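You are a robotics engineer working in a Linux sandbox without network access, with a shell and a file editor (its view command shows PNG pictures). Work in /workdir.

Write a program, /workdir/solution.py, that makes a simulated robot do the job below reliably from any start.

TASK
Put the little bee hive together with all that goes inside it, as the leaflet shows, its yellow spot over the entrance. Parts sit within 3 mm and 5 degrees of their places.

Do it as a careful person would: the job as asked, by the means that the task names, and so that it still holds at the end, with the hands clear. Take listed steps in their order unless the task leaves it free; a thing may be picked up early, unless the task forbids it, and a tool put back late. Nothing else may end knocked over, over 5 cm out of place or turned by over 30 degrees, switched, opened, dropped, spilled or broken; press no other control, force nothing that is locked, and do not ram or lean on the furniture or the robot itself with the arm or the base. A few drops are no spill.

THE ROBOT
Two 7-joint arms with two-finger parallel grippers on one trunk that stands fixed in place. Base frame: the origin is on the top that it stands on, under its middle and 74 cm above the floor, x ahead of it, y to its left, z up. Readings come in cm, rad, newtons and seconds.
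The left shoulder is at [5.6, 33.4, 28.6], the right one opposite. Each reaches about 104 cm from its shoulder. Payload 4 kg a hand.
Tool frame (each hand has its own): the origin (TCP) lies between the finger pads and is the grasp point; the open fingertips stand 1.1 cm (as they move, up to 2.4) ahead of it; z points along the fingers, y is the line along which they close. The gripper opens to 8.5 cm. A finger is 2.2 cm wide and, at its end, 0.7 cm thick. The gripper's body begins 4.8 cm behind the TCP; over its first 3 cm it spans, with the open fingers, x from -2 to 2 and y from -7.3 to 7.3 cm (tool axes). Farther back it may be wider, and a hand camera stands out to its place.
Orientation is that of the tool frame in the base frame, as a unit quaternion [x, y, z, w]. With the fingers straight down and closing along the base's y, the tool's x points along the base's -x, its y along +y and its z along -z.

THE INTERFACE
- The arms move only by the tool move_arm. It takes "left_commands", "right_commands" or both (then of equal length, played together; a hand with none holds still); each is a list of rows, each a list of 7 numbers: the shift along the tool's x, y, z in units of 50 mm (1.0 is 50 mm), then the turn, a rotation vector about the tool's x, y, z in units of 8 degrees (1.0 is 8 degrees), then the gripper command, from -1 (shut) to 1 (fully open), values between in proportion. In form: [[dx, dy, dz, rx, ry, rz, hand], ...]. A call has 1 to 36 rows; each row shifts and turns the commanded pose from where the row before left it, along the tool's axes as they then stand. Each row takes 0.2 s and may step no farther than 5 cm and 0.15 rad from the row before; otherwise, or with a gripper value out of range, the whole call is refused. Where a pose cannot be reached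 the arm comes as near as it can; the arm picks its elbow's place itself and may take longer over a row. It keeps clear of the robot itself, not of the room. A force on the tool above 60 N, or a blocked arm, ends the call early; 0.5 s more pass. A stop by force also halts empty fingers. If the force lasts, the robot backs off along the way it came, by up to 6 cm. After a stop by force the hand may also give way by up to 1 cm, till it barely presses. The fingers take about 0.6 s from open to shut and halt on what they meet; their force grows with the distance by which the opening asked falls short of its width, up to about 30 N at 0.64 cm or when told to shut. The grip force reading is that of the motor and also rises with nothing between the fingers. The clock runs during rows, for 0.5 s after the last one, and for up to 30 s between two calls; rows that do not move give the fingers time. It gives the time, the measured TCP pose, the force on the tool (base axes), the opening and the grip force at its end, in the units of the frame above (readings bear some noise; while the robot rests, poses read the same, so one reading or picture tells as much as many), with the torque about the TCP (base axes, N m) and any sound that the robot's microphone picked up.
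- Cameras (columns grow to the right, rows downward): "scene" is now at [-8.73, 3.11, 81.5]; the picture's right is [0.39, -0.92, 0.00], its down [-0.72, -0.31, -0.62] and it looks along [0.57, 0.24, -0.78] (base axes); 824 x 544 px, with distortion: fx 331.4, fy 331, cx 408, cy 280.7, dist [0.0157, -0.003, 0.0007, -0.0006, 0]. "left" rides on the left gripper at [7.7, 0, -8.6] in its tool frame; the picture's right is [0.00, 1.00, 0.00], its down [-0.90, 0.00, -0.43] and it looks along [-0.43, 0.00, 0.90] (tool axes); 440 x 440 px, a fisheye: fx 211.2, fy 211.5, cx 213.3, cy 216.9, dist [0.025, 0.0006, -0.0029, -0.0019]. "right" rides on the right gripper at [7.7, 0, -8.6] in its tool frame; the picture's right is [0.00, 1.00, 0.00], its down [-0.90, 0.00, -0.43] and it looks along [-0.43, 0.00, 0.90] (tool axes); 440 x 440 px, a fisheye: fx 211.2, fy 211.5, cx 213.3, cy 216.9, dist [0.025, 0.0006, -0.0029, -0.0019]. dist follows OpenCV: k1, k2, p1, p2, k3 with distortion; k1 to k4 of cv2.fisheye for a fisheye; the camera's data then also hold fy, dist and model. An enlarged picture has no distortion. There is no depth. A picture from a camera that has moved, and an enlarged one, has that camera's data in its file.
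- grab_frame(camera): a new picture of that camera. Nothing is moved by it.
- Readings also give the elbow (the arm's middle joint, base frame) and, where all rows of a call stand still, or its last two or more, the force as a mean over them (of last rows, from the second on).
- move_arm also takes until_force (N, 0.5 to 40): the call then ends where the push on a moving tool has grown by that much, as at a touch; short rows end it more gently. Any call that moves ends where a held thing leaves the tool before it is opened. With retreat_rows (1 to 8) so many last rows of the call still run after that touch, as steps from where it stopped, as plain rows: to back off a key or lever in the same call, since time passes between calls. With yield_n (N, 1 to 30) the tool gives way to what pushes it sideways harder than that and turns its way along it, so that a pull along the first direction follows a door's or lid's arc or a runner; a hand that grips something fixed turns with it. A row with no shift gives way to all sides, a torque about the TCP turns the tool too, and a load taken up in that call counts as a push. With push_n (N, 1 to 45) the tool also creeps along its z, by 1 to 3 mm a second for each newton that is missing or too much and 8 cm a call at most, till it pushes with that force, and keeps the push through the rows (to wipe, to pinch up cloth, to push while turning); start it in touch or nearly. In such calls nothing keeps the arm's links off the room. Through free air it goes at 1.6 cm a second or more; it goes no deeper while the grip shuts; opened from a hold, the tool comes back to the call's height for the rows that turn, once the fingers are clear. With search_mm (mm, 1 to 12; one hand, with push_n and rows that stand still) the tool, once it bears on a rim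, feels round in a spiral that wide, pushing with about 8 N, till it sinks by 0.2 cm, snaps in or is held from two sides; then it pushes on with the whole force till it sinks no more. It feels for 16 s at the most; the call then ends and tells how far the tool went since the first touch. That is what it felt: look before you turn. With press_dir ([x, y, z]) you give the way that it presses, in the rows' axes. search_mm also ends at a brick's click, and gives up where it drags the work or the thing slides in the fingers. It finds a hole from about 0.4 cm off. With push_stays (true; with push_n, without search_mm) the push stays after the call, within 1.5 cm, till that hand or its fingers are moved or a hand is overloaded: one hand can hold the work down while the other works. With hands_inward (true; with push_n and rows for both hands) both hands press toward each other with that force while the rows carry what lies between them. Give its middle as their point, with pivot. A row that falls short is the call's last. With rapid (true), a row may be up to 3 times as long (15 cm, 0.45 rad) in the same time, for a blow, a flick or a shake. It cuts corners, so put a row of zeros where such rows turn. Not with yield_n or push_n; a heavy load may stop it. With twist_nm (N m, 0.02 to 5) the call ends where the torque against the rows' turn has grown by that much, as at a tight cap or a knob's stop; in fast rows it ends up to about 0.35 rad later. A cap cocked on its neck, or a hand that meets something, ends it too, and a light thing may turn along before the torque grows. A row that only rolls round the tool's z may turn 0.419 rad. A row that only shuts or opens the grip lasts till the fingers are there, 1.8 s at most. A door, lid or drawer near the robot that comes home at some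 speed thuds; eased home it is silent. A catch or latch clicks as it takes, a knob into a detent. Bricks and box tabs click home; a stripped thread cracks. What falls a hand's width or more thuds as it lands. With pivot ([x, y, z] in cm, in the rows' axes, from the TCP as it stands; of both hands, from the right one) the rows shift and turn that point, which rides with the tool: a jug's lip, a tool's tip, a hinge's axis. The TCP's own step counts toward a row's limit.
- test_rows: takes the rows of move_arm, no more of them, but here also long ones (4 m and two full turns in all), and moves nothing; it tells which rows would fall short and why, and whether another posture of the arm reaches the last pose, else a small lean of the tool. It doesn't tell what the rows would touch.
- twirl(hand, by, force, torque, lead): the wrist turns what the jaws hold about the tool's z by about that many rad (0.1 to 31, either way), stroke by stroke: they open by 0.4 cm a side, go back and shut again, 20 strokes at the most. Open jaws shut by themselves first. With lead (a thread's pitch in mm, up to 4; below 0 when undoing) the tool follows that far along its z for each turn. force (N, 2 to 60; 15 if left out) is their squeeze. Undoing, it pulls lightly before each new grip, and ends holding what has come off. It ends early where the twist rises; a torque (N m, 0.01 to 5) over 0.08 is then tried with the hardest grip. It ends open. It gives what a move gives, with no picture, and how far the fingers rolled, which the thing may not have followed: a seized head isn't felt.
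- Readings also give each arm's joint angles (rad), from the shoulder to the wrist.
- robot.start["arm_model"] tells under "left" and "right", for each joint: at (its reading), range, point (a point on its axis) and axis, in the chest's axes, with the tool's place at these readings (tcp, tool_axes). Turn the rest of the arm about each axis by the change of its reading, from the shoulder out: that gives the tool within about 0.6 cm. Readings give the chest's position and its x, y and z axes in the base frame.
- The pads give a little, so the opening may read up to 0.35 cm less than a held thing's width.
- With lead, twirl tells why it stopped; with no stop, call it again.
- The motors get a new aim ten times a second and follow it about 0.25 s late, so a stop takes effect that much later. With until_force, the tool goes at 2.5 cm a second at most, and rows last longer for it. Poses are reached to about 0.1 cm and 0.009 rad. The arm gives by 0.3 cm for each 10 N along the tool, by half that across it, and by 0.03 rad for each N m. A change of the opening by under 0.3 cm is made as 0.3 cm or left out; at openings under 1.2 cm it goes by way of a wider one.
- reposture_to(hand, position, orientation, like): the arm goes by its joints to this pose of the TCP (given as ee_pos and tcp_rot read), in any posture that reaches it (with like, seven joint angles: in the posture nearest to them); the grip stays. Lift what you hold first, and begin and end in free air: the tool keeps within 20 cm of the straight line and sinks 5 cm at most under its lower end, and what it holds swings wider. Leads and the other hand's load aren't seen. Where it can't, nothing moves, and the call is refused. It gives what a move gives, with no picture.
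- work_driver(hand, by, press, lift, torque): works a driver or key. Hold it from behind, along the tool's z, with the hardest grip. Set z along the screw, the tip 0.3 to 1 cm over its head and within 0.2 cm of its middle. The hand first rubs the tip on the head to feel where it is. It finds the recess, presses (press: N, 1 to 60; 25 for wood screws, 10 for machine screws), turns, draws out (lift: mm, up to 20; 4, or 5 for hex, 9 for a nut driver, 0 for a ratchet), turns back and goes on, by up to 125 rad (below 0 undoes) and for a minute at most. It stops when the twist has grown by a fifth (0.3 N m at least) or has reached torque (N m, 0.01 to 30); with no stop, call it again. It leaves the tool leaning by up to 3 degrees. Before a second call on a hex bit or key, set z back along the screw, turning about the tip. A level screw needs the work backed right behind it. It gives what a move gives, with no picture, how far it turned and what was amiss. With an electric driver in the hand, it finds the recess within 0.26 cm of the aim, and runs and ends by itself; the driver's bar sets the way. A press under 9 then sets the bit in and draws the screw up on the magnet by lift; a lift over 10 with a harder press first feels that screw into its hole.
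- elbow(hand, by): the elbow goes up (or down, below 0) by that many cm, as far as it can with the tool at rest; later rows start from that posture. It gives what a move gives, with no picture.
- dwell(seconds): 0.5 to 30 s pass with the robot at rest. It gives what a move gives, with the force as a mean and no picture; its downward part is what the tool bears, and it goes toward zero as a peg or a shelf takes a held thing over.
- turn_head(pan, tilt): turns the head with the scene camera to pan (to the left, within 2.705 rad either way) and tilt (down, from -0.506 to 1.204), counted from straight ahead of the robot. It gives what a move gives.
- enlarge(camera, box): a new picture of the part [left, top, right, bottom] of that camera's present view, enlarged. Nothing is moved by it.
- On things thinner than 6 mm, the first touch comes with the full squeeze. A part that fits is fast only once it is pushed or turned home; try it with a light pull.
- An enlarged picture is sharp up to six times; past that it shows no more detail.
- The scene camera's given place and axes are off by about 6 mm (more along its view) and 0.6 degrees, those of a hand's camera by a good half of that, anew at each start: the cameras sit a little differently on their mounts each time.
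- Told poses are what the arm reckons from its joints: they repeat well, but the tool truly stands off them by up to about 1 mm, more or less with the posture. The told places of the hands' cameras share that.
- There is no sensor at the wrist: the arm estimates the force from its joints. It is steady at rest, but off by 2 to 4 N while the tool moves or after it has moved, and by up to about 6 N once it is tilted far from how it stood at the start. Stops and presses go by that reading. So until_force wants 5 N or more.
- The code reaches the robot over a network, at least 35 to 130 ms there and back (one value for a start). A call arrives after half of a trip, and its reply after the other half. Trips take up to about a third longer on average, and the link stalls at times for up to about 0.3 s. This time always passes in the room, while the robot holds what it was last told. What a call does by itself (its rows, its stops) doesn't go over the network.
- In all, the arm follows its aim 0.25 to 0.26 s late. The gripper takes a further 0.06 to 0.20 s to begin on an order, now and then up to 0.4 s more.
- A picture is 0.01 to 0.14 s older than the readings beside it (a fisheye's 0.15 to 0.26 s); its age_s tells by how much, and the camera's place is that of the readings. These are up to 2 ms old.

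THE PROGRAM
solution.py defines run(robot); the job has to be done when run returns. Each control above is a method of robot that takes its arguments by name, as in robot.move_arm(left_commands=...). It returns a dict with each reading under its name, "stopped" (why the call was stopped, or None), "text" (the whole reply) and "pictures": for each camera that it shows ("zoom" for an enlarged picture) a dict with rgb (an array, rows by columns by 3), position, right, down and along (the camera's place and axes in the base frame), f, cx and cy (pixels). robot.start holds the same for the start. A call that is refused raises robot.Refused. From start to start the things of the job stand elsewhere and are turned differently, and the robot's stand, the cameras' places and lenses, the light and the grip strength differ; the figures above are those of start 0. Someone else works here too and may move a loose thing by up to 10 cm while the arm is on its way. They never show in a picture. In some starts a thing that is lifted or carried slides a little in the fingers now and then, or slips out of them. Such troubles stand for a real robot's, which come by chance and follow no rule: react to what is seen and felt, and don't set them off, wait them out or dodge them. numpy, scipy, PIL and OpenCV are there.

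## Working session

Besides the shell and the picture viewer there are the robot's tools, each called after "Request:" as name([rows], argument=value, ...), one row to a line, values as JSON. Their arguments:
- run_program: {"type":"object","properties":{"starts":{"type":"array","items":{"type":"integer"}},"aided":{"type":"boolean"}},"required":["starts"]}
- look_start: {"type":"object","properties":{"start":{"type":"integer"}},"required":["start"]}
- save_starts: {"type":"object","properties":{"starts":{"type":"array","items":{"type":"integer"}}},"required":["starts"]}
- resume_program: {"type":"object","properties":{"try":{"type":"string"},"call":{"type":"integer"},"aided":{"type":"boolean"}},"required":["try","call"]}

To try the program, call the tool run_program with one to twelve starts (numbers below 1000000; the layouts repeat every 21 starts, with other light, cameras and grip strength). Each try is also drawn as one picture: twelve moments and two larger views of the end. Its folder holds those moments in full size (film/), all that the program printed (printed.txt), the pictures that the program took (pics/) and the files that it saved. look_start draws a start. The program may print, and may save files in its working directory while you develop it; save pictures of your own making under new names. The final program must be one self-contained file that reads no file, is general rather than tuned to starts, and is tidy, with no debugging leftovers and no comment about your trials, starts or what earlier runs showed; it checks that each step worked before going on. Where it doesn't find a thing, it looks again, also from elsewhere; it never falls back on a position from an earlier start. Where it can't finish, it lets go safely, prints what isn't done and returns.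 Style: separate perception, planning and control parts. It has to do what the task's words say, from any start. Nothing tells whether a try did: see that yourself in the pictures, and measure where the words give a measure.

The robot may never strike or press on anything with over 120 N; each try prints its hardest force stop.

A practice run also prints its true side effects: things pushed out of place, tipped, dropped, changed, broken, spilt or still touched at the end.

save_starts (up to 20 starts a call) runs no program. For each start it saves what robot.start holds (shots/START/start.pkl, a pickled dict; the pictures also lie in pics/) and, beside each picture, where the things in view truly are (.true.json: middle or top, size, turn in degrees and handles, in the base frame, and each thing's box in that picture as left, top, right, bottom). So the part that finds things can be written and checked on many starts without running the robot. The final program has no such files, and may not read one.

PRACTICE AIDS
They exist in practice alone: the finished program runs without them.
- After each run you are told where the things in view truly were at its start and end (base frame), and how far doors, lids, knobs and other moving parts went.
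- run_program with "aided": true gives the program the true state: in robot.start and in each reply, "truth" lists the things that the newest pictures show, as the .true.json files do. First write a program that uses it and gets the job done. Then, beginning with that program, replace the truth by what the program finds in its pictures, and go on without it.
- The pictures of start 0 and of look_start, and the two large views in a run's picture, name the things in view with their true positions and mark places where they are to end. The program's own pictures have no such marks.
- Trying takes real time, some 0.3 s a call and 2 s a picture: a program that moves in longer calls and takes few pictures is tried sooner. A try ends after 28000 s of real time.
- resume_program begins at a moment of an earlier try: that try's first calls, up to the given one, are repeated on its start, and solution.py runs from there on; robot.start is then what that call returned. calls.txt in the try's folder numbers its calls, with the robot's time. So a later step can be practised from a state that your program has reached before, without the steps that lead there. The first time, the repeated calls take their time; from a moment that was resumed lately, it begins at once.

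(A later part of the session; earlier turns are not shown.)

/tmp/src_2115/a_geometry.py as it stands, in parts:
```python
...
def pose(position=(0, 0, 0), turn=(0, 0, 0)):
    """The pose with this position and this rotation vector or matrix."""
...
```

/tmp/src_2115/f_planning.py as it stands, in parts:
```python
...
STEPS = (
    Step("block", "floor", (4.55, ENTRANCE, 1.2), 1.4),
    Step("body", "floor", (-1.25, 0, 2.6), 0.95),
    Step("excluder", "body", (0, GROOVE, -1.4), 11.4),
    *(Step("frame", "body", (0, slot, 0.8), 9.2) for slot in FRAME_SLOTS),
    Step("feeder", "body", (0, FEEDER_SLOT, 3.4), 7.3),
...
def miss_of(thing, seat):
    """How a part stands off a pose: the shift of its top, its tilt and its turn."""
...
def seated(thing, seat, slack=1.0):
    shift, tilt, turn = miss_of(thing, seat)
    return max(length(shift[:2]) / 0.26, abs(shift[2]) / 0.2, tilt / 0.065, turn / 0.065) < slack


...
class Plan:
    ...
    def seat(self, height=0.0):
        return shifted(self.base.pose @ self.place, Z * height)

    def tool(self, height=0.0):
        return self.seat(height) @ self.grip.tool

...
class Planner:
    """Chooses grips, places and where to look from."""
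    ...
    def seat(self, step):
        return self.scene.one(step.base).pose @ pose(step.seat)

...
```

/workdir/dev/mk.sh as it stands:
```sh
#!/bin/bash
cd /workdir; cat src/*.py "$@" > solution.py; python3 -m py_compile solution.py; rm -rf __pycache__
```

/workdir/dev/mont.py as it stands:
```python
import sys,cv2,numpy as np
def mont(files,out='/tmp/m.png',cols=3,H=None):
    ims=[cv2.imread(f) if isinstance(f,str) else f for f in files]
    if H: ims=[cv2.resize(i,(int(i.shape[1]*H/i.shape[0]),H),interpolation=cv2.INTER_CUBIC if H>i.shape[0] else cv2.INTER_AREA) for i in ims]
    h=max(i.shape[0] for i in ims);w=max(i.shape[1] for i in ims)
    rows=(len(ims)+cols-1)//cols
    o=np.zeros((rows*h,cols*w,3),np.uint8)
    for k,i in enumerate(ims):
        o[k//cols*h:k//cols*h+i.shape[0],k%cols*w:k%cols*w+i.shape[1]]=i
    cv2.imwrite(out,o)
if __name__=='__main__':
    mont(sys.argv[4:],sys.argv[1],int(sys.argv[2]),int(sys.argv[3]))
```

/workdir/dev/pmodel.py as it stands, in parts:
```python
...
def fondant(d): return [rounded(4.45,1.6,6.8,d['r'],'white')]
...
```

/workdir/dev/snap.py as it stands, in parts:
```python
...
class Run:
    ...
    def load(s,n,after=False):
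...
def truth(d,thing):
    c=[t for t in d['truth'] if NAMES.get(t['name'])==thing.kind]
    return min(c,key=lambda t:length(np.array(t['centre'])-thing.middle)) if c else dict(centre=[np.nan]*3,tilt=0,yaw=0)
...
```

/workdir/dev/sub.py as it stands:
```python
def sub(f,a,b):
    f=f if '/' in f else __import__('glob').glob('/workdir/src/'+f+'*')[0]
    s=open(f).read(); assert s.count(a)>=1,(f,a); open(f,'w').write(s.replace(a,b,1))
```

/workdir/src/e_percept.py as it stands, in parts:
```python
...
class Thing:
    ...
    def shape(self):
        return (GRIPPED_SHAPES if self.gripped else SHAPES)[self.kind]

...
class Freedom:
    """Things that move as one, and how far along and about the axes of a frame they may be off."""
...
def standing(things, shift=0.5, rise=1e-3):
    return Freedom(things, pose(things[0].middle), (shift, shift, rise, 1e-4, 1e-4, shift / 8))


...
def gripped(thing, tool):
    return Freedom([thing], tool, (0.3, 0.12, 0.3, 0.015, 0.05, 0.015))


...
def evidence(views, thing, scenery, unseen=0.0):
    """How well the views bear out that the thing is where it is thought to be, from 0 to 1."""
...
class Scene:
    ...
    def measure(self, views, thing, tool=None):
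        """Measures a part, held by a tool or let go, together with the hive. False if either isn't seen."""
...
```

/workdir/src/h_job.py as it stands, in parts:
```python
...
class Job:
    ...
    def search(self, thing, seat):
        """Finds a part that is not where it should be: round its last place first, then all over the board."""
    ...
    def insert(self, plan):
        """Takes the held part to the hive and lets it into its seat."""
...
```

View /tmp/m.png

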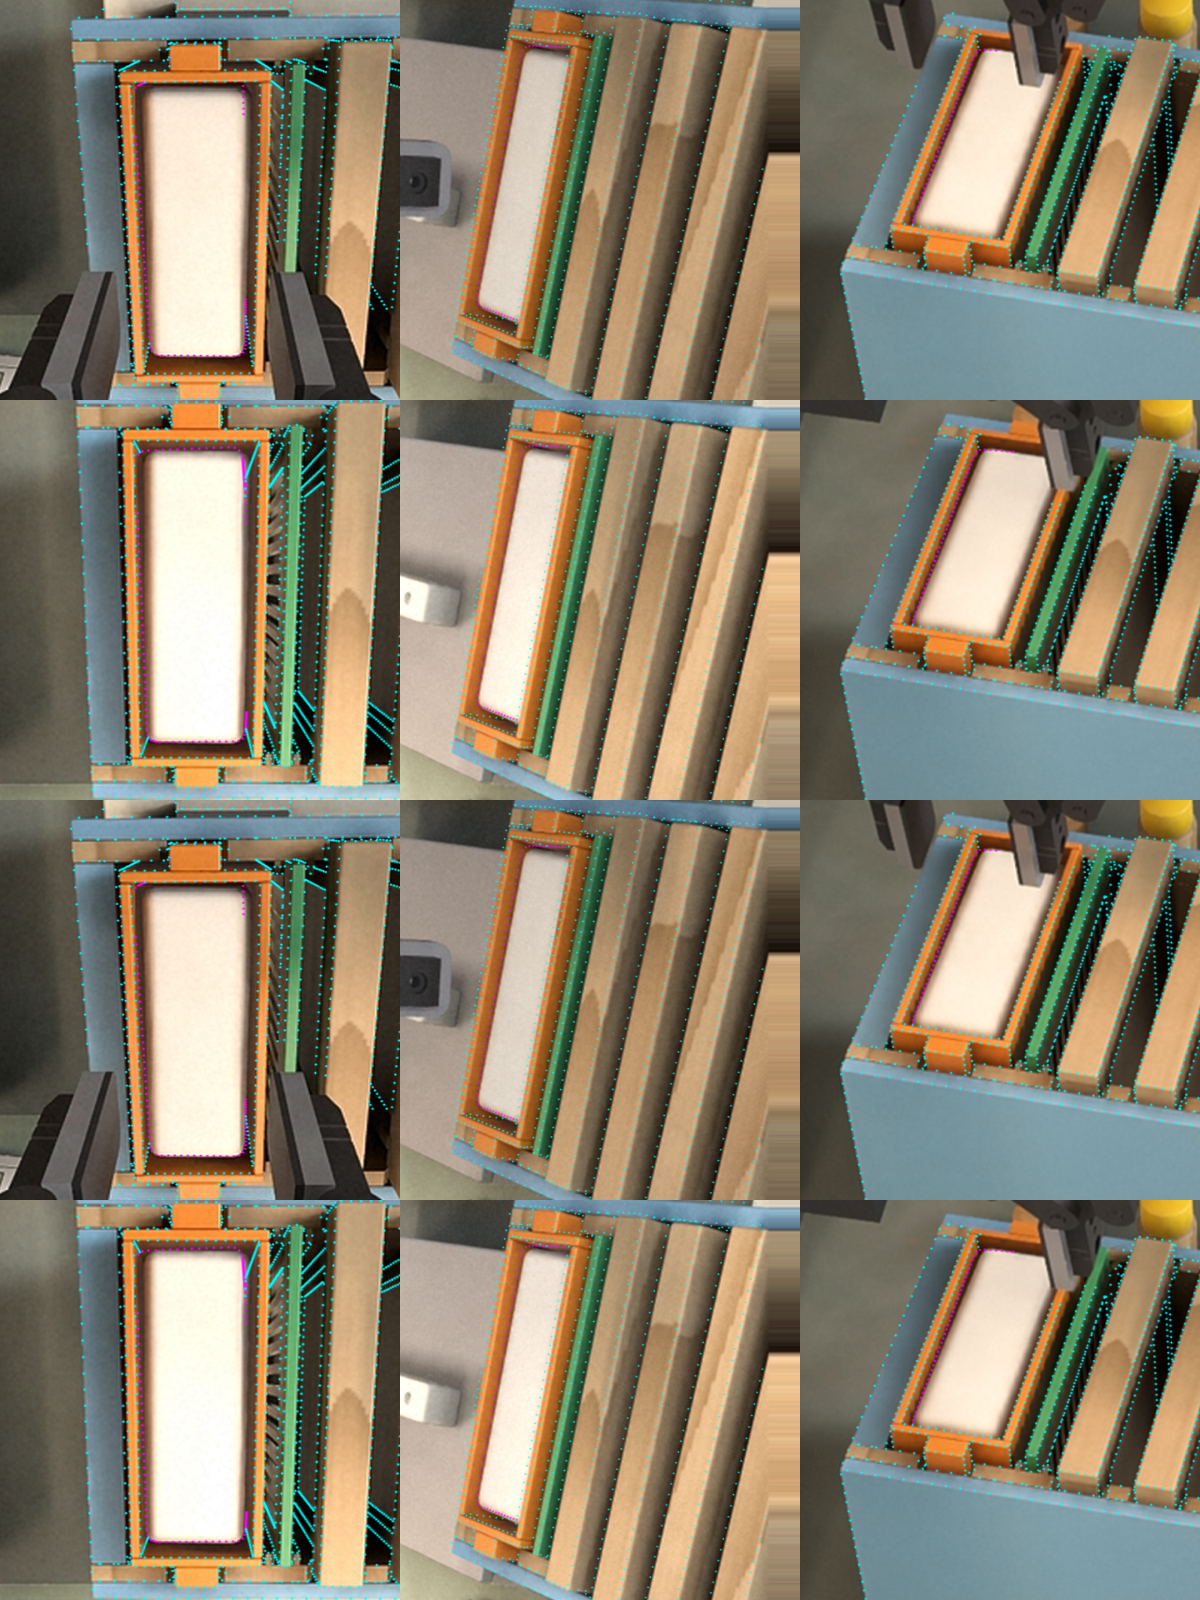

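```bash
cd /workdir && sed -n 308,390p src/e_percept.py; grep -n "standing(" src/*.py
```

```text
                free = view.lens.shows(pixels) & (gap > -0.3)
                return which[free], index[free], points[free], pixels[free], cells[free], gap[free] > 0.3

            def add(row, which, values):
                sums[row] += np.bincount(which, values, len(poses))
                counts[row] += np.bincount(which, minlength=len(poses))

            which, index, _, _, cells, own = sample(self.shape.faces[0][faces], faces_shown)
            materials, material = np.unique(self.shape.faces[2][faces], return_inverse=True)
            maps = np.array([view.colour_map(name) for name in materials])
            add(0, which, own * maps[material[index], cells[:, 1], cells[:, 0]])
            if slack:
                which, index, points, pixels, cells, own = sample(self.shape.edges[0][edges], edges_shown)
                ways = (turns @ self.shape.edges[1][edges].T.astype(np.float32))[which, :, index]
                along = view.lens.pixels(points + 0.2 * ways) - pixels
                way = np.round(np.arctan2(along[:, 1], along[:, 0]) * WAYS / np.pi).astype(int) % WAYS
                maps = view.edge_maps(slack * view.scale(poses[:, :3, 3].mean(0)))
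                add(1, which, own * maps[way, cells[:, 1], cells[:, 0]])
        colour, edge = sums / 255 / (counts + 8)
        return np.sqrt(colour) * edge if slack else colour

    def likely(self, poses):
        """The poses whose colour fits nearly as well as the best one's."""
        scores = self.scores(poses, None)
        return poses[np.argsort(-scores)[:np.clip((scores > 0.7 * scores.max()).sum(), 3000, 24000)]]

    def best(self, poses, slack, count, apart=0.0):
        """The best poses, each some way off the better ones."""
        scores = self.scores(poses, slack)
        poses = poses[np.argsort(-scores)[:count * 60 if apart else count]]
        marks = poses[:, :3] @ np.c_[self.shape.middle + self.shape.radius * np.c_[X, Y].T, (1, 1)].T
        kept, left = [], np.ones(len(poses), bool)
        while apart and left.any() and len(kept) < count:
            kept.append(left.argmax())
            left &= np.linalg.norm(marks - marks[kept[-1]], axis=1).max(1) > apart
        return poses[kept] if apart else poses

    def around(self, poses, shifts, turns):
        """Each pose with every shift and every turn about the thing's middle."""
        middles = poses[:, :3, :3] @ self.shape.middle + poses[:, :3, 3]
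        result = np.tile(np.eye(4), (len(poses), len(turns), len(shifts), 1, 1))
        matrices = Rotation.from_rotvec(turns).as_matrix() @ poses[:, None, :3, :3]
        result[..., :3, :3] = matrices[:, :, None]
        result[..., :3, 3] = (middles[:, None] - matrices @ self.shape.middle)[:, :, None] + shifts
        return result.reshape(-1, 4, 4)

    def narrow(self, poses, reach, axes=(X, Y, Z), count=1):
        """The best poses within reach of the given ones, shifted along two axes and turned about a third."""
        while reach > 0.25:
            step = reach / 3
            shifts = np.array([a * axes[0] + b * axes[1] for a, b in product(steps(reach, step), repeat=2)])
            turns = np.outer(steps(reach, step) / max(self.shape.radius, 3), axes[2])
            turns = np.zeros((1, 3)) if self.kind in ROUND and abs(poses[0, :3, 2] @ axes[2]) > 0.9 else turns
            poses = self.best(self.around(poses, shifts, turns), step, count, apart=reach)
            reach = step
        return poses

    def standing_in(self, area, height):
        """Likely poses of the thing, upright at this height within an area."""
        spots = grid(area, self.step).reshape(-1, 2)
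        feet = np.c_[spots, np.full(len(spots), height + 0.3)]
        for shape, frame in self.solids if self.kind != "board" else ():
            feet = feet[shape.solid_at(transform(inverse(frame), feet)) < 0]
        poses = self.around(np.eye(4)[None], feet - 0.3 * Z, self.headings)
        poses = self.best(self.likely(poses), self.step, 14, apart=1.5 * self.step)
        return self.narrow(poses, self.step, count=6)

    def dropped(self, turns, spots, ground, corner):
        """For each turn and spot, the pose in which the thing first touches a map of heights."""
        probes = self.shape.skin[::len(self.shape.skin) // 60 + 1]
        points = (np.concatenate([self.shape.corners, probes]) - self.shape.middle) @ turns.transpose(0, 2, 1)
        poses = np.tile(np.eye(4), (len(turns), len(spots), 1, 1))
        for k, (turn, some) in enumerate(zip(turns, points)):
            cells = np.clip((spots[:, None] + some[:, :2] - corner) / CELL + 0.5, 0, np.array(ground.shape) - 1).astype(int)
            poses[k, :, :3, :3] = turn
            poses[k, :, :3, 3] = np.c_[spots, (ground[cells[..., 0], cells[..., 1]] - some[:, 2]).max(1)] \
                - turn @ self.shape.middle
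        return poses.reshape(-1, 4, 4)

    def jostle(self, poses, reach, count):
        """Improves poses by random shifts and turns that grow smaller, and keeps the best."""
        random = np.random.default_rng(0)
        while reach > 0.25:
src/e_percept.py:170:def standing(things, shift=0.5, rise=1e-3):
src/e_percept.py:463:    return standing([thing])
src/e_percept.py:644:            fit(views, [standing(self.hive)], self.things)
src/e_percept.py:663:        fit(views, [standing(self.hive)], self.things)
src/e_percept.py:668:        return relocate(views, thing, self.things, 1.5, freedom_of, axes, [standing(self.hive)]) > SURE - 0.05
```

```bash
cd /workdir && cat > /tmp/e3.py <<'EOF'
import sys; sys.path.insert(0,'dev')
from sub import sub
sub('e','''def standing(things, shift=0.5, rise=1e-3):
    return Freedom(things, pose(things[0].middle), (shift, shift, rise, 1e-4, 1e-4, shift / 8))
''','''def standing(things, rise=1e-3):
    return Freedom(things, pose(things[0].middle), (0.5, 0.5, rise, 1e-4, 1e-4, 0.0625))
''')
sub('e','''        freedom_of = unbound if tool is None else lambda thing: gripped(thing, tool)
        axes = (X, Z, Y) if tool is None else tool[:3, [0, 2, 1]].T
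''','''        if tool is not None:
            freedom_of, axes = lambda thing: gripped(thing, tool), tool[:3, [0, 2, 1]].T
        elif thing.kind == "fondant":  # only its top shows in the feeder, whose walls keep it upright
            freedom_of, axes = lambda thing: standing([thing], rise=0.4), (X, Y, Z)
        else:
            freedom_of, axes = unbound, (X, Z, Y)
''')
EOF
python3 /tmp/e3.py; dev/mk.sh dev/tail.py; cat > /tmp/t11.py <<'EOF'
exec(open('/workdir/dev/snap.py').read().split("if __name__")[0])
import re
for d_ in sorted(glob.glob('/workdir/runs/02[89]*')+glob.glob('/workdir/runs/03*')):
    T=open(d_+'/log.txt').read()
    m=re.search(r'===== fondant(.*?)(===== crown|$)',T,re.S)
    if not m or not re.search('inspect|unseated',m[1]): continue
    n=int(re.findall(r'#(\d+) measure \w+ fondant',m[1])[-1])
    R=Run(d_[14:]);sc,V,t,d=R.load(n);r=sc.measure(V,t);seat=Planner(sc).seat(STEPS[8]);sh,ti,tu=miss_of(t,seat)
    print(d_[14:],r,seated(t,seat),seated(t,seat,1.15),sh.round(2),'%.1f %.1f'%(np.degrees(ti),np.degrees(tu)),'ev %.2f'%evidence(V,t,sc.things),'err',(t.middle-truth(d,t)['centre']).round(2),flush=True)
EOF
OMP_NUM_THREADS=1 python3 /tmp/t11.py
```

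```text
028_start38 True True True [0.06 0.21 0.05] 0.0 0.2 ev 0.78 err [ 0.08  0.04 -0.  ]
028_start39 True True True [0.08 0.2  0.05] 0.0 0.2 ev 0.73 err [-0.07 -0.09 -0.  ]
028_start40 True True True [-0.16  0.15  0.06] 0.0 0.3 ev 0.76 err [-0.01 -0.05  0.01]
028_start42 True True True [-0.04 -0.04  0.03] 0.0 0.1 ev 0.78 err [-0.05 -0.04 -0.02]
028_start43 True False True [ 0.11 -0.24  0.02] 0.0 0.3 ev 0.83 err [-0.04 -0.1  -0.03]
028_start44 True True True [0.01 0.14 0.04] 0.0 0.6 ev 0.77 err [-0.05  0.03 -0.01]
028_start45 True False False [ 0.22 -0.21  0.13] 0.0 0.1 ev 0.76 err [ 0.01 -0.19  0.08]
028_start46 True True True [-0.03 -0.04  0.04] 0.0 0.3 ev 0.83 err [-0.01 -0.06 -0.01]
029_start2000 True True True [0.09 0.   0.02] 0.0 0.7 ev 0.78 err [-0.1   0.01 -0.03]
029_start2001 True True True [ 0.03 -0.02  0.05] 0.0 0.9 ev 0.79 err [0.02 0.02 0.  ]
029_start2002 True True True [-0.22  0.04  0.07] 0.0 0.8 ev 0.78 err [-0.02 -0.15  0.03]
029_start2003 True True True [-0.02 -0.02  0.03] 0.0 0.7 ev 0.72 err [-0.06 -0.03 -0.02]
029_start2004 True True True [-0.04 -0.03  0.04] 0.0 1.1 ev 0.77 err [-0.03 -0.03 -0.01]
029_start2005 True True True [-0.03 -0.    0.04] 0.0 0.4 ev 0.78 err [-0.05 -0.04 -0.01]
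029_start2006 True True True [-0.08  0.01  0.05] 0.0 0.5 ev 0.74 err [-0.   -0.13 -0.  ]
029_start2007 True True True [ 0.12 -0.03  0.07] 0.0 0.3 ev 0.70 err [-0.06  0.01  0.02]
030_start2008 True True True [-0.09  0.21  0.14] 0.0 1.1 ev 0.75 err [-0.   -0.17  0.09]
030_start2009 True True True [-0.01 -0.24  0.06] 0.0 0.2 ev 0.91 err [0.01 0.03 0.01]
030_start2010 True False True [-0.2   0.21 -0.  ] 0.0 0.1 ev 0.77 err [ 0.05 -0.04 -0.05]
030_start2011 True True True [-0.11 -0.1   0.01] 0.0 1.4 ev 0.76 err [ 0.06 -0.06 -0.04]
030_start2012 True True True [-0.16  0.06  0.05] 0.0 0.1 ev 0.77 err [-0.06 -0.01 -0.  ]
030_start2013 True True True [ 0.04 -0.04  0.05] 0.0 0.0 ev 0.76 err [ 0.   -0.05  0.  ]
030_start2014 True True True [0.21 0.15 0.03] 0.0 1.4 ev 0.82 err [-0.09 -0.06 -0.02]
031_start9100 True True True [-0.03  0.11  0.01] 0.0 1.5 ev 0.68 err [-0.05  0.09 -0.04]
031_start9102 True True True [-0.1  -0.13  0.01] 0.0 1.2 ev 0.68 err [ 0.04  0.03 -0.04]
031_start9105 True True True [-0.13  0.19 -0.02] 0.0 0.6 ev 0.76 err [ 0.04  0.14 -0.07]
```

```bash
cd /workdir && dev/mk.sh && python3 dev/lint.py; python3 -m py_compile solution.py && grep -n "truth\|open(\|pickle\|import \|print(\|TODO\|debug\|start [0-9]" solution.py; cp solution.py /tmp/final_v1.py; sed -n 40,250p src/a_geometry.py
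```

```text
undefined []
unused []
unused attrs []
unknown attrs ['vertices', 'default_rng', 'equations', 'start', 'move_arm', 'reposture_to', 'turn_head', 'Refused', 'simplices', 'neighbors', 'points', 'enlarge', 'grab_frame']
long lines [] lines 2215
6:from contextlib import suppress
7:from dataclasses import dataclass, field, replace
8:from functools import cached_property, lru_cache
9:from itertools import chain, cycle, islice, permutations, product
11:import cv2
12:import numpy as np
13:from scipy.spatial import ConvexHull
14:from scipy.spatial.transform import Rotation
2209:        print(f"Stopped: {reason}.")
2213:        print(f"The hands could not go back to their posts: {reason}.")
2215:    print(f"Not in place: {', '.join(undone)}." if undone else "The hive is together.")


def turned(frame, turn, pivot):
    """The frame after a turn about a point."""
    return pose(pivot, turn) @ pose(-np.asarray(pivot)) @ frame


def turn_of(frame):
    return Rotation.from_matrix(frame[:3, :3]).as_rotvec()


def angle_between(one, other):
    return np.linalg.norm(turn_of(inverse(one) @ other))


def length(vectors):
    return np.linalg.norm(vectors, axis=-1)


def unit(vectors):
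    return vectors / (length(vectors)[..., None] + 1e-12)


def tilt_of(frame):
    return np.arccos(np.clip(frame[2, 2], -1, 1))


def bounds(points, margin=0.0):
    return points.min(0) - margin, points.max(0) + margin


def box_round(points, margin=0.0):
    return np.array(list(product(*np.transpose(bounds(points, margin)))))


def grid(area, step):
    """Points all over an area, as columns by rows by 2."""
    return np.stack(np.meshgrid(*(np.arange(low, high, step) for low, high in np.transpose(area)), indexing="ij"), -1)


def span(half, middle=0.0):
    return middle - half, middle + half


def steps(reach, step):
    """Evenly spaced values from -reach to reach, with 0 among them."""
    count = int(round(reach / step))
    return np.arange(-count, count + 1) * step


def box(xs, ys, zs, material):
    return np.array(list(product(xs, ys, zs)), float), material


def prism(axis, ends, section, material):
    """A convex section drawn along an axis (0, 1 or 2)."""
    return np.array([np.insert(corner, axis, end) for end in ends
                     for corner in np.asarray(section, float)]), material


def circle(radius, middle=(0, 0), corners=24):
    angles = np.arange(corners) * 2 * np.pi / corners
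    return radius * np.c_[np.cos(angles), np.sin(angles)] + middle


def rounded_box(half_x, half_y, height, radius, material):
    ways = unit(np.array([X, Y, Z, (1, 1, 1), *permutations((0, 1, np.sqrt(3)))]))
    corner = np.array([half_x, half_y, height / 2]) - radius + radius * ways
    return np.concatenate([corner * signs for signs in product((-1, 1), repeat=3)]) + Z * height / 2, material


class Shape:
    """A union of convex solids, each given by its corners and its material."""

    def __init__(self, solids):
        self.hulls = [ConvexHull(corners) for corners, _ in solids]
        self.materials = np.array([material for _, material in solids])
        planes = [hull.equations[np.unique(hull.equations.round(4) + 0.0, axis=0, return_index=True)[1]]
                  for hull in self.hulls]
        self.batches = []
        for count in sorted({len(each) for each in planes}):
            members = [k for k, each in enumerate(planes) if len(each) == count]
            self.batches.append((members, np.array([planes[k] for k in members], np.float32)))
        corners = np.concatenate([corners for corners, _ in solids])
        self.corners = corners[ConvexHull(corners).vertices]
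        self.low, self.high = corners.min(0), corners.max(0)
        self.middle, self.top = (self.low + self.high) / 2, Z * self.high[2]
        self.radius = length(corners - self.middle).max()

    def distances(self, points):
        """Points by solids: about how far each point lies outside each solid."""
        result = np.empty((len(points), len(self.hulls)), np.float32)
        for members, planes in self.batches:
            heights = planes[..., :3].transpose(1, 0, 2) @ points.T.astype(np.float32)
            result[:, members] = (heights + planes[..., 3].T[..., None]).max(0).T
        return result

    def solid_at(self, points):
        distances = self.distances(points)
        return np.where(distances.min(1) < 0, distances.argmin(1), -1)

    def cast(self, origin, rays, swell=0.0):
        """How far each unit ray goes before it meets the shape."""
        depth = np.full(len(rays), np.inf, np.float32)
        offset = self.middle - origin
        near = np.flatnonzero(offset @ offset - (rays @ offset) ** 2 < (self.radius + 2 * abs(swell)) ** 2)
        for _, planes in self.batches if len(near) else ():
            room = (swell - planes[..., 3] - planes[..., :3] @ origin.astype(np.float32)).T[..., None]
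            rate = planes[..., :3].transpose(1, 0, 2) @ rays[near].T.astype(np.float32)
            rate[np.abs(rate) < 1e-7] = 1e-7
            reach = room / rate
            enter, leave = np.where(rate < 0, reach, 0).max(0), np.where(rate > 0, reach, np.inf).min(0)
            depth[near] = np.minimum(depth[near], np.where(enter < leave, enter, np.inf).min(0))
        return depth

    @cached_property
    def edges(self):
        """Points along the edges: place, direction and the normals of the two faces."""
        spacing = np.clip(self.radius / 25, 0.2, 1.0)
        rows = []
        for k, hull in enumerate(self.hulls):
            normals = hull.equations[:, :3]
            for face, (corners, neighbours) in enumerate(zip(hull.simplices, hull.neighbors)):
                for opposite, other in enumerate(neighbours):
                    if other > face and normals[face] @ normals[other] < 0.9995:
                        start, end = hull.points[np.delete(corners, opposite)]
                        count = max(1, round(length(end - start) / spacing))
                        rows += [(start + (end - start) * (i + 0.5) / count, unit(end - start),
                                  normals[face], normals[other], (k, k, k)) for i in range(count)]
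        place, way, one, two, owner = np.array(rows).transpose(1, 0, 2)
        owner = owner[:, 0].astype(int)
        beside, other_side, beyond = (self.solid_at(place + 0.03 * shift)
                                      for shift in (one - two, two - one, one + two))
        alike = lambda solid: (solid >= 0) & (solid != owner) & (self.materials[solid] == self.materials[owner])
        seam = (alike(beside) & (other_side < 0) | alike(other_side) & (beside < 0)) & (beyond < 0)
        buried = (beside >= 0) & (other_side >= 0) & (beyond >= 0)
        keep = ~(seam & ((one * two).sum(1) < 0.8)) & ~buried
        return place[keep], way[keep], one[keep], two[keep]

    @cached_property
    def faces(self):
        """Points spread over the open surface: place, normal and material."""
        random = np.random.default_rng(0)
        triangles = np.concatenate([hull.points[hull.simplices] for hull in self.hulls])
        normals = np.concatenate([hull.equations[:, :3] for hull in self.hulls])
        materials = np.repeat(self.materials, [len(hull.simplices) for hull in self.hulls])
        areas = length(np.cross(triangles[:, 1] - triangles[:, 0], triangles[:, 2] - triangles[:, 0]))
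        chosen = random.choice(len(areas), 900, p=areas / areas.sum())
        place = np.einsum("nk,nkd->nd", random.dirichlet((1, 1, 1), len(chosen)), triangles[chosen])
        bare = self.solid_at(place + 0.02 * normals[chosen]) < 0
        return place[bare], normals[chosen][bare], materials[chosen][bare]

    @cached_property
    def skin(self):
        """Points that stand for the shape in tests for room."""
        return np.concatenate([*(hull.points for hull in self.hulls), [hull.points.mean(0) for hull in self.hulls],
                               self.edges[0][::2], self.faces[0][:200]])

    @cached_property
    def lies(self):
        """The poses in which it rests on the plane z = 0, on each of its six sides; upright first."""
        planes, result = ConvexHull(self.corners).equations, []
        for down in (-Z, X, -X, Y, -Y, Z):
            plane = planes[(planes[:, :3] @ down / -(planes[:, :3] @ self.middle + planes[:, 3])).argmax()]
            result.append(pose(-Z * plane[3], Rotation.align_vectors([-Z], [plane[:3]])[0].as_matrix()))
        return result

    def in_sight(self, eye, points):
        """Which of the shape's own points it does not hide from the eye."""
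        rays = points - eye
        return self.cast(eye, unit(rays), -0.002) > length(rays) - 0.06

    def edges_in_sight(self, eye, among=slice(None)):
        """Creases that face the eye and the outlines of round faces."""
        place, _, one, two = (each[among] for each in self.edges)
        first, second = ((eye - place) * one).sum(1) > 0, ((eye - place) * two).sum(1) > 0
        shown = np.where((one * two).sum(1) < 0.8, first | second, first != second)
        shown[shown] = self.in_sight(eye, place[shown])
        return shown

    def faces_in_sight(self, eye, among=slice(None)):
        place, normal, _ = (each[among] for each in self.faces)
        shown = (unit(eye - place) * normal).sum(1) > 0.15
        shown[shown] = self.in_sight(eye, place[shown])
        return shown


def gap(some, others, enough):
    """The least distance between two lists of (shape, pose), below 0 where they overlap; at most enough."""
    least = enough
    for one, other in product(some, others):
        if length(transform(one[1], one[0].middle) - transform(other[1], other[0].middle)) \
                > one[0].radius + other[0].radius + enough:
            continue
        for (probe, probe_pose), (shape, frame) in ((one, other), (other, one)):
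            points = transform(inverse(frame) @ probe_pose, probe.skin)
            points = points[((points > shape.low - enough) & (points < shape.high + enough)).all(1)]
            if len(points):
                least = min(least, shape.distances(points).min())
    return least


def heights(solids, spots):
    """How high the solids reach over each spot."""
    eye, flat = np.append(spots.mean((0, 1)), 2000.0), spots.reshape(-1, 2)
    rays = unit(np.c_[flat, np.zeros(len(flat))] - eye)
    depth = np.min([shape.cast(transform(inverse(frame), eye), rays @ frame[:3, :3]) for shape, frame in solids], 0)
    return np.maximum(eye[2] + depth * rays[:, 2], 0).reshape(spots.shape[:2])
```

Request:
run_program(starts=[20,47,48,49,50])

```text
start 20: the program ran to its end; ended at 605 s after 399 calls; force stops 0; side effects: none; picture: runs/032_start20/film.png
truly, at the start (base frame, cm): entrance block middle [69.5, 13.5, 1.6], turned 90.0 degrees; hive body middle [49.5, -9.0, 5.9], turned 90.0 degrees; wax frame middle [66.5, -21.0, 6.0], turned 90.0 degrees; wax frame middle [66.5, -16.0, 6.0], turned 90.0 degrees; wax frame middle [66.5, -11.0, 6.0], turned 90.0 degrees; wax frame middle [66.5, -6.0, 6.0], turned 90.0 degrees; queen excluder middle [66.5, -1.0, 7.0], turned 90.0 degrees; frame feeder middle [67.0, 34.0, 4.7], turned 90.0 degrees; fondant block middle [68.0, 5.5, 4.3], turned 90.0 degrees; crown board middle [67.0, 50.0, 2.8], turned 90.0 degrees; queen cell plug middle [69.5, 22.0, 3.0], turned 90.0 degrees; feed hole cork middle [69.5, 27.2, 2.0], turned 90.0 degrees; hive roof middle [50.0, 47.0, 4.5], turned 90.0 degrees; hive leaflet middle [29.1, 24.6, 13.3], turned 94.0 degrees; hive floor middle [53.3, 18.0, 2.7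], turned 90.0 degrees; hive board middle [58.0, 18.0, 1.8], turned 90.0 degrees
truly, at the end (base frame, cm): hive body middle [52.1, 18.0, 8.5], turned 90.0 degrees; hive roof middle [52.0, 18.0, 16.3], turned 90.0 degrees; hive leaflet middle [29.1, 24.6, 13.3], turned 94.0 degrees; hive floor middle [53.3, 18.0, 2.7], turned 90.0 degrees; hive board middle [58.0, 18.0, 1.8], turned 90.0 degrees
The hive is together.

start 47: the program ran to its end; ended at 648 s after 411 calls; force stops 0; side effects: none; picture: runs/032_start47/film.png
truly, at the start (base frame, cm): entrance block middle [69.5, 8.5, 1.6], turned 90.0 degrees; hive body middle [49.5, -14.0, 5.9], turned 90.0 degrees; wax frame middle [66.5, -26.0, 6.0], turned 90.0 degrees; wax frame middle [66.5, -21.0, 6.0], turned 90.0 degrees; wax frame middle [66.5, -16.0, 6.0], turned 90.0 degrees; wax frame middle [66.5, -11.0, 6.0], turned 90.0 degrees; queen excluder middle [66.5, -6.0, 7.0], turned 90.0 degrees; frame feeder middle [67.0, 29.0, 4.7], turned 90.0 degrees; fondant block middle [68.0, 0.5, 4.3], turned 90.0 degrees; crown board middle [67.0, 45.0, 2.8], turned 90.0 degrees; queen cell plug middle [69.5, 17.0, 3.0], turned 90.0 degrees; feed hole cork middle [69.5, 22.2, 2.0], turned 90.0 degrees; hive roof middle [50.0, 42.0, 4.5], turned 90.0 degrees; hive leaflet middle [29.5, 23.2, 13.3], turned 95.0 degrees; hive floor middle [53.3, 13.0, 2.7], turned 90.0 degrees; hive board middle [58.0, 13.0, 1.8], turned 90.0 degrees
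truly, at the end (base frame, cm): hive body middle [51.9, 13.1, 8.5], turned 90.0 degrees; hive roof middle [52.0, 13.1, 16.3], turned 90.0 degrees; hive leaflet middle [29.5, 23.2, 13.3], turned 95.0 degrees; hive floor middle [53.3, 13.0, 2.7], turned 90.0 degrees; hive board middle [58.0, 13.0, 1.8], turned 90.0 degrees
The hive is together.

start 48: the program ran to its end; ended at 602 s after 407 calls; force stops 0; side effects: none; picture: runs/032_start48/film.png
truly, at the start (base frame, cm): entrance block middle [69.5, 13.5, 1.6], turned 90.0 degrees; hive body middle [49.5, -9.0, 5.9], turned 90.0 degrees; wax frame middle [66.5, -21.0, 6.0], turned 90.0 degrees; wax frame middle [66.5, -16.0, 6.0], turned 90.0 degrees; wax frame middle [66.5, -11.0, 6.0], turned 90.0 degrees; wax frame middle [66.5, -6.0, 6.0], turned 90.0 degrees; queen excluder middle [66.5, -1.0, 7.0], turned 90.0 degrees; frame feeder middle [67.0, 34.0, 4.7], turned 90.0 degrees; fondant block middle [68.0, 5.5, 4.3], turned 90.0 degrees; crown board middle [67.0, 50.0, 2.8], turned 90.0 degrees; queen cell plug middle [69.5, 22.0, 3.0], turned 90.0 degrees; feed hole cork middle [69.5, 27.2, 2.0], turned 90.0 degrees; hive roof middle [50.0, 47.0, 4.5], turned 90.0 degrees; hive leaflet middle [28.5, 23.7, 13.3], turned 84.0 degrees; hive floor middle [53.3, 18.0, 2.7], turned 90.0 degrees; hive board middle [58.0, 18.0, 1.8], turned 90.0 degrees
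truly, at the end (base frame, cm): hive body middle [51.9, 17.9, 8.5], turned 90.0 degrees; hive roof middle [51.9, 18.0, 16.3], turned 90.0 degrees; hive leaflet middle [28.5, 23.7, 13.3], turned 84.0 degrees; hive floor middle [53.3, 18.0, 2.7], turned 90.0 degrees; hive board middle [58.0, 18.0, 1.8], turned 90.0 degrees
The hive is together.

start 49: the program ran to its end; ended at 701 s after 452 calls; force stops 0; side effects: none; picture: runs/032_start49/film.png
truly, at the start (base frame, cm): entrance block middle [69.5, 13.5, 1.6], turned 90.0 degrees; hive body middle [49.5, -9.0, 5.9], turned 90.0 degrees; wax frame middle [66.5, -21.0, 6.0], turned 90.0 degrees; wax frame middle [66.5, -16.0, 6.0], turned 90.0 degrees; wax frame middle [66.5, -11.0, 6.0], turned 90.0 degrees; wax frame middle [66.5, -6.0, 6.0], turned 90.0 degrees; queen excluder middle [66.5, -1.0, 7.0], turned 90.0 degrees; frame feeder middle [67.0, 34.0, 4.7], turned 90.0 degrees; fondant block middle [68.0, 5.5, 4.3], turned 90.0 degrees; crown board middle [67.0, 50.0, 2.8], turned 90.0 degrees; queen cell plug middle [69.5, 22.0, 3.0], turned 90.0 degrees; feed hole cork middle [69.5, 27.2, 2.0], turned 90.0 degrees; hive roof middle [50.0, 47.0, 4.5], turned 90.0 degrees; hive leaflet middle [29.7, 23.4, 13.3], turned 94.0 degrees; hive floor middle [53.3, 18.0, 2.7], turned 90.0 degrees; hive board middle [58.0, 18.0, 1.8], turned 90.0 degrees
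truly, at the end (base frame, cm): hive body middle [51.9, 18.0, 8.5], turned 90.0 degrees; hive roof middle [51.8, 18.1, 16.3], turned 90.0 degrees; hive leaflet middle [29.7, 23.4, 13.3], turned 94.0 degrees; hive floor middle [53.3, 18.0, 2.7], turned 90.0 degrees; hive board middle [58.0, 18.0, 1.8], turned 90.0 degrees
The hive is together.

start 50: the program ran to its end; ended at 724 s after 448 calls; force stops 0; side effects: none; picture: runs/032_start50/film.png
truly, at the start (base frame, cm): entrance block middle [69.5, 8.5, 1.6], turned 90.0 degrees; hive body middle [49.5, -14.0, 5.9], turned 90.0 degrees; wax frame middle [66.5, -26.0, 6.0], turned 90.0 degrees; wax frame middle [66.5, -21.0, 6.0], turned 90.0 degrees; wax frame middle [66.5, -16.0, 6.0], turned 90.0 degrees; wax frame middle [66.5, -11.0, 6.0], turned 90.0 degrees; queen excluder middle [66.5, -6.0, 7.0], turned 90.0 degrees; frame feeder middle [67.0, 29.0, 4.7], turned 90.0 degrees; fondant block middle [68.0, 0.5, 4.3], turned 90.0 degrees; crown board middle [67.0, 45.0, 2.8], turned 90.0 degrees; queen cell plug middle [69.5, 17.0, 3.0], turned 90.0 degrees; feed hole cork middle [69.5, 22.2, 2.0], turned 90.0 degrees; hive roof middle [50.0, 42.0, 4.5], turned 90.0 degrees; hive leaflet middle [29.3, 21.5, 13.3], turned 90.0 degrees; hive floor middle [53.3, 13.0, 2.7], turned 90.0 degrees; hive board middle [58.0, 13.0, 1.8], turned 90.0 degrees
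truly, at the end (base frame, cm): hive body middle [52.1, 13.0, 8.5], turned 90.0 degrees; hive roof middle [52.1, 13.1, 16.3], turned 90.0 degrees; hive leaflet middle [29.3, 21.5, 13.3], turned 90.0 degrees; hive floor middle [53.3, 13.0, 2.7], turned 90.0 degrees; hive board middle [58.0, 13.0, 1.8], turned 90.0 degrees
The hive is together.
```

```bash
cd /workdir; cmp solution.py /tmp/final_v1.py && echo same; head -12 runs/032_start49/calls.txt | cut -c1-220; echo ...; for r in runs/032_*; do echo $r $(grep -ci "left the tool" $r/calls.txt) $(grep -ci "thud" $r/calls.txt) $(grep -ci "stop" $r/calls.txt); done; awk '{print $3,$4}' runs/032_start49/calls.txt | sort | uniq -c | sort -rn | head; ls runs/032_start49/pics | tail -8; cat runs/032_start49/pics/$(ls runs/032_start49/pics | grep json | tail -1)
```

```text
same
1 2.1 s move_arm
2 11.1 s reposture_to
3 21.0 s reposture_to
4 22.2 s turn_head
5 22.2 s grab_frame
6 22.3 s enlarge
7 30.0 s move_arm
8 30.0 s grab_frame
9 30.1 s grab_frame
10 35.1 s move_arm
11 35.1 s grab_frame
12 35.2 s grab_frame
...
runs/032_start20 0 0 0
runs/032_start47 0 0 0
runs/032_start48 0 0 0
runs/032_start49 0 0 0
runs/032_start50 0 0 0
    217 s move_arm
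    194 s enlarge
     38 s grab_frame
      2 s reposture_to
      1 s turn_head
485_zoom.json
485_zoom.png
488_left.json
488_left.png
489_zoom.json
489_zoom.png
490_zoom.json
490_zoom.png
{"position": [-7.99, 1.58, 81.88], "right": [0.1934, -0.9811, 0.0], "down": [-0.7409, -0.146, -0.6555], "along": [0.6431, 0.1268, -0.7552], "f": 1532.6, "cx": 504.8, "cy": 317.9, "age_s": 0.029}
```

```bash
cd /workdir && cat > dev/sheet.py <<'EOF'
"""For clean runs: the last pictures before the crown board and before the roof go on."""
import sys,glob,json,cv2,numpy as np
def pics(run):
    return [(f[:-5]+'.png',json.load(open(f))) for f in sorted(glob.glob(run+'/pics/*.json')) if 'true' not in f]
def frac(im,lo,hi): return cv2.inRange(cv2.cvtColor(im,cv2.COLOR_BGR2HSV),lo,hi).mean()/255
def tile(f,label):
    im=cv2.imread(f);h,w=im.shape[:2];s=min(h,w);im=cv2.resize(im[(h-s)//2:(h+s)//2,(w-s)//2:(w+s)//2],(300,300),interpolation=cv2.INTER_AREA)
    cv2.putText(im,label,(4,16),0,.55,(0,0,0),3);cv2.putText(im,label,(4,16),0,.55,(0,255,255),1);return im
rows=[]
for run in sys.argv[1:]:
    P=pics(run);head=[k for k,(f,j) in enumerate(P) if j['position'][2]>70]
    triples=[k for k in head if k-1 not in head and k-2 not in head and k-3 in head]
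    green=[k for k in triples if frac(cv2.imread(P[k][0]),(50,110,40),(85,255,255))>.004]
    runs=np.split(triples,np.flatnonzero(np.diff(triples)>3)+1)
    first=[r[0] for r in runs]
    crown=[r for r in runs if r[0]<=green[-1]]
    a=[r for r in runs if len(r)>=3][-5][-1];b=[r for r in runs if len(r)>=3][-2][-1]
    print(run,len(P),[len(r) for r in runs])
    rows.append(np.hstack([tile(P[k][0],run[-7:]+' '+P[k][0].split('/')[-1][:3]) for k in (a-1,a,b-1,b,len(P)-1)]))
cv2.imwrite('/tmp/s.png',np.vstack(rows))
EOF
python3 dev/sheet.py runs/032_*
```

```text
runs/032_start20 219 [4, 4, 4, 4, 4, 4, 4, 4, 4, 4, 4, 4, 4]
runs/032_start47 221 [4, 4, 4, 4, 4, 4, 4, 4, 4, 4, 4, 4, 4]
runs/032_start48 219 [4, 4, 4, 4, 4, 4, 4, 4, 4, 4, 4, 4, 4]
runs/032_start49 235 [4, 4, 4, 4, 4, 4, 4, 4, 4, 4, 4, 4, 4]Traceback (most recent call last):
  File "/workdir/dev/sheet.py", line 16, in <module>
    crown=[r for r in runs if r[0]<=green[-1]]
                                    ~~~~~^^^^
IndexError: list index out of range
```

View /tmp/s.png

```text
The path /tmp/s.png does not exist. Please provide a valid path.
```

```bash
cd /workdir && sed -i '/green=/d;/crown=\[/d;/first=\[/d' dev/sheet.py && python3 dev/sheet.py runs/032_* && cat > dev/steps.py <<'EOF'
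"""For clean runs: the pattern of pictures (h: a hand's, S: the head's), to spot repeated picks and searches."""
import sys,glob,json
for run in sys.argv[1:]:
    F=sorted(glob.glob(run+'/pics/*.json'));s=''.join('S' if json.load(open(f))['position'][2]>70 else 'h' for f in F)
    print(run[-8:],s.replace('hShShhShhShhShhS',' [ok] '))
EOF
python3 dev/steps.py runs/032_*
```

```text
runs/032_start20 219 [4, 4, 4, 4, 4, 4, 4, 4, 4, 4, 4, 4, 4]
runs/032_start47 221 [4, 4, 4, 4, 4, 4, 4, 4, 4, 4, 4, 4, 4]
runs/032_start48 219 [4, 4, 4, 4, 4, 4, 4, 4, 4, 4, 4, 4, 4]
runs/032_start49 235 [4, 4, 4, 4, 4, 4, 4, 4, 4, 4, 4, 4, 4]
runs/032_start50 236 [4, 4, 4, 4, 1, 4, 4, 4, 4, 4, 4, 4, 4, 4]
_start20 hhSSShhhhhh [ok]  [ok]  [ok]  [ok]  [ok]  [ok]  [ok]  [ok]  [ok]  [ok]  [ok]  [ok]  [ok] 
_start47 hhSSShhhhhh [ok] hS [ok]  [ok]  [ok]  [ok]  [ok]  [ok]  [ok]  [ok]  [ok]  [ok]  [ok]  [ok] 
_start48 hhSSShhhhhh [ok]  [ok]  [ok]  [ok]  [ok]  [ok]  [ok]  [ok]  [ok]  [ok]  [ok]  [ok]  [ok] 
_start49 hhSSShhhhhhhShShShS [ok]  [ok]  [ok]  [ok]  [ok]  [ok] hShShhhS [ok]  [ok]  [ok]  [ok]  [ok]  [ok]  [ok] 
_start50 hhSSShhhhhh [ok]  [ok]  [ok]  [ok] hShShhhShShShSh [ok]  [ok]  [ok]  [ok]  [ok]  [ok]  [ok] hS [ok]  [ok] 
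```

View /tmp/s.png

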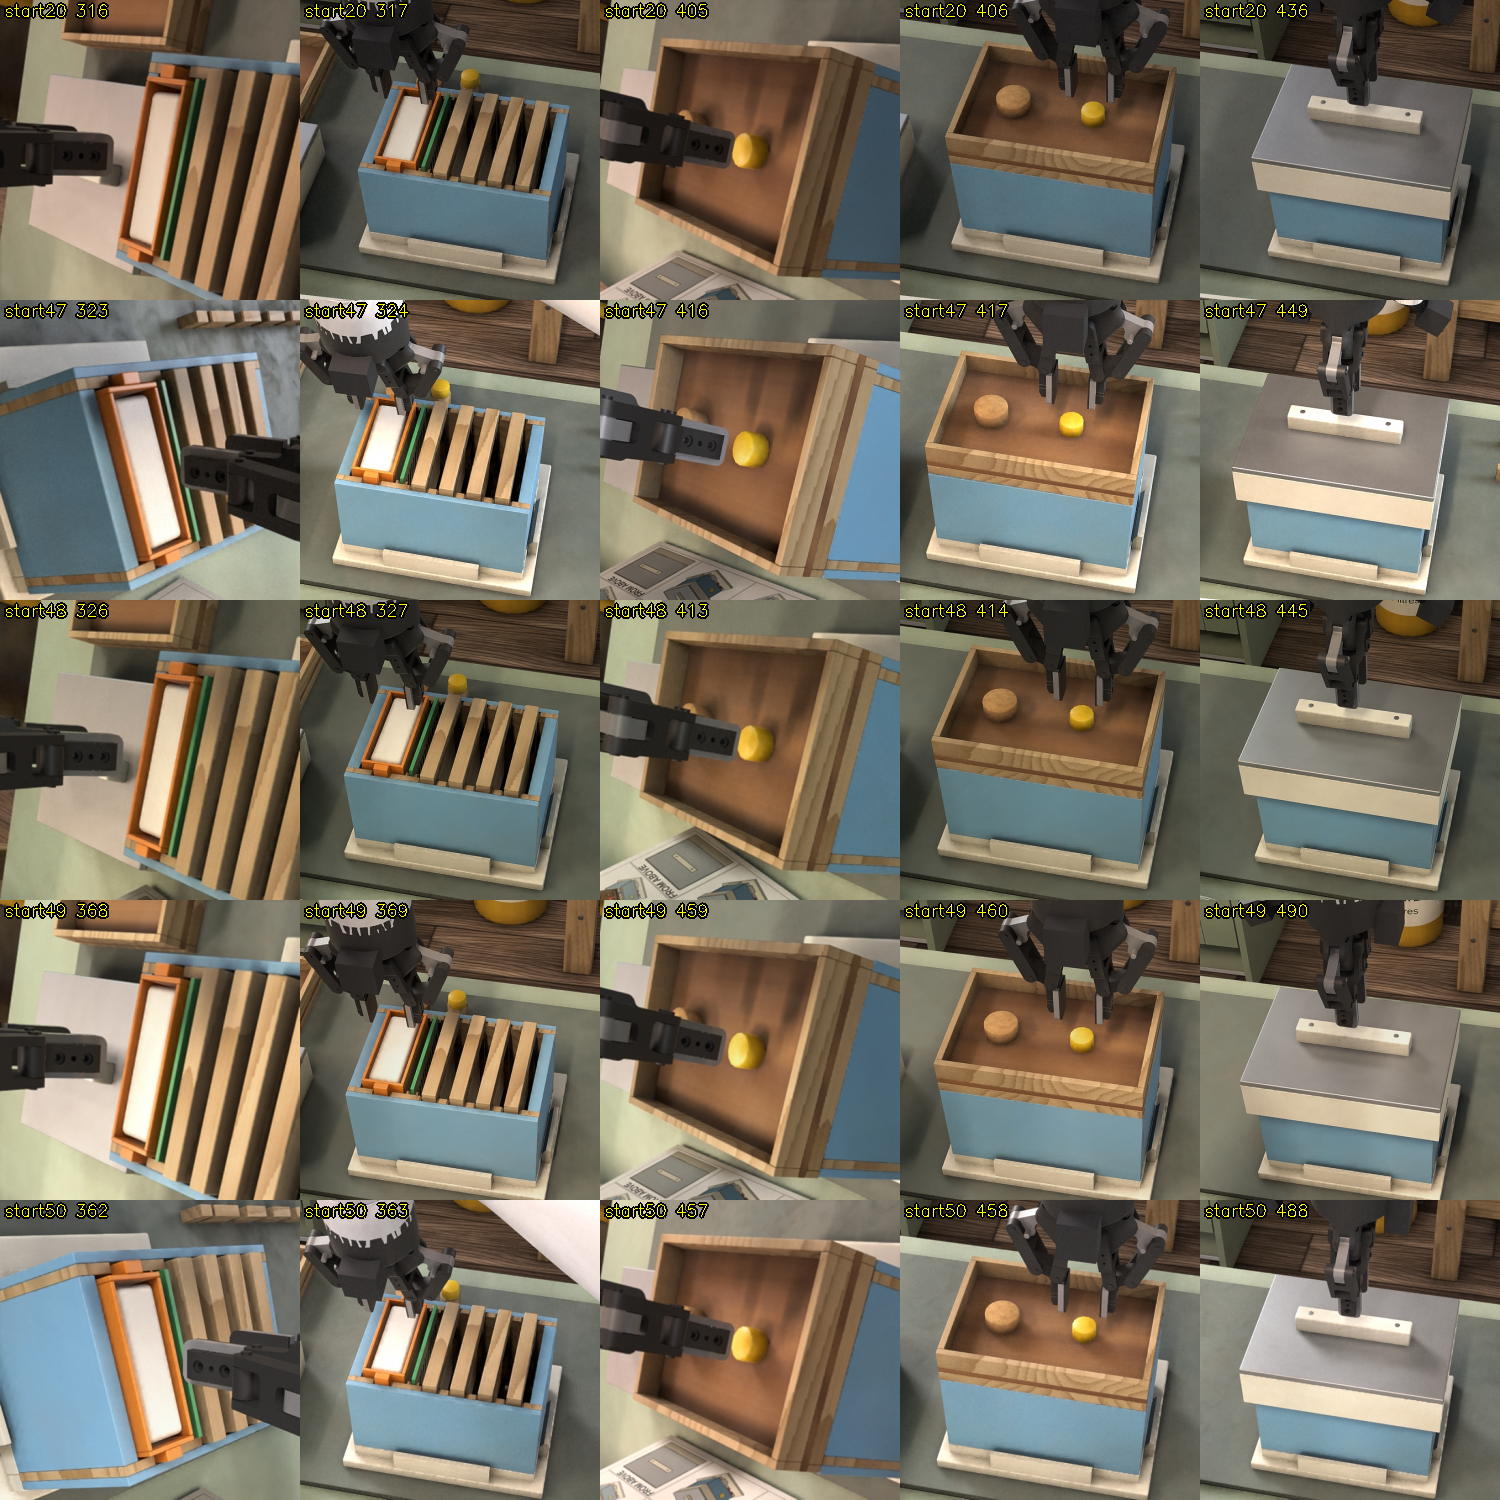

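```bash
cd /workdir && cat > dev/extra.py <<'EOF'
"""For clean runs: the pictures that are not part of a plain step."""
import sys,glob,json,cv2,numpy as np
exec(open('dev/sheet.py').read().split('rows=[]')[0])
T=[]
for run in sys.argv[1:]:
    P=pics(run);s=''.join('S' if j['position'][2]>70 else 'h' for f,j in P).replace('hShShhShhShhShhS','.'*16)
    ks=[k for k,c in enumerate(s) if k>10 and (c!='.' or s[k-2:k-1] not in '.' and k>12 and s[k-1]!='.')]
    T+=[cv2.resize(tile(P[k][0],run[-7:]+' '+P[k][0].split('/')[-1][:3]),(200,200),interpolation=cv2.INTER_AREA) for k in ks]
    T+=[np.zeros((200,200,3),np.uint8)]*(-len(T)%8)
cv2.imwrite('/tmp/s.png',np.vstack([np.hstack(T[k:k+8]) for k in range(0,len(T),8)]))
EOF
python3 dev/extra.py runs/032_start47 runs/032_start49 runs/032_start50; sed -n 13,45p runs/032_start49/calls.txt | tr '\n' ';'
```

```text
13 43.0 s move_arm;14 44.4 s move_arm;15 44.4 s grab_frame;16 44.5 s grab_frame;17 80.2 s move_arm;18 88.7 s move_arm;19 90.9 s move_arm;20 90.9 s enlarge;21 91.0 s enlarge;22 106.8 s move_arm;23 106.9 s enlarge;24 107.0 s enlarge;25 108.5 s move_arm;26 111.3 s move_arm;27 111.4 s enlarge;28 111.5 s enlarge;29 113.8 s move_arm;30 115.3 s move_arm;31 117.7 s move_arm;32 120.7 s move_arm;33 121.7 s move_arm;34 123.4 s move_arm;35 130.3 s move_arm;36 130.3 s enlarge;37 130.4 s enlarge;38 130.5 s enlarge;39 130.6 s enlarge;40 132.8 s move_arm;41 135.8 s move_arm;42 135.8 s enlarge;43 135.9 s enlarge;44 137.6 s move_arm;45 139.0 s move_arm;
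```

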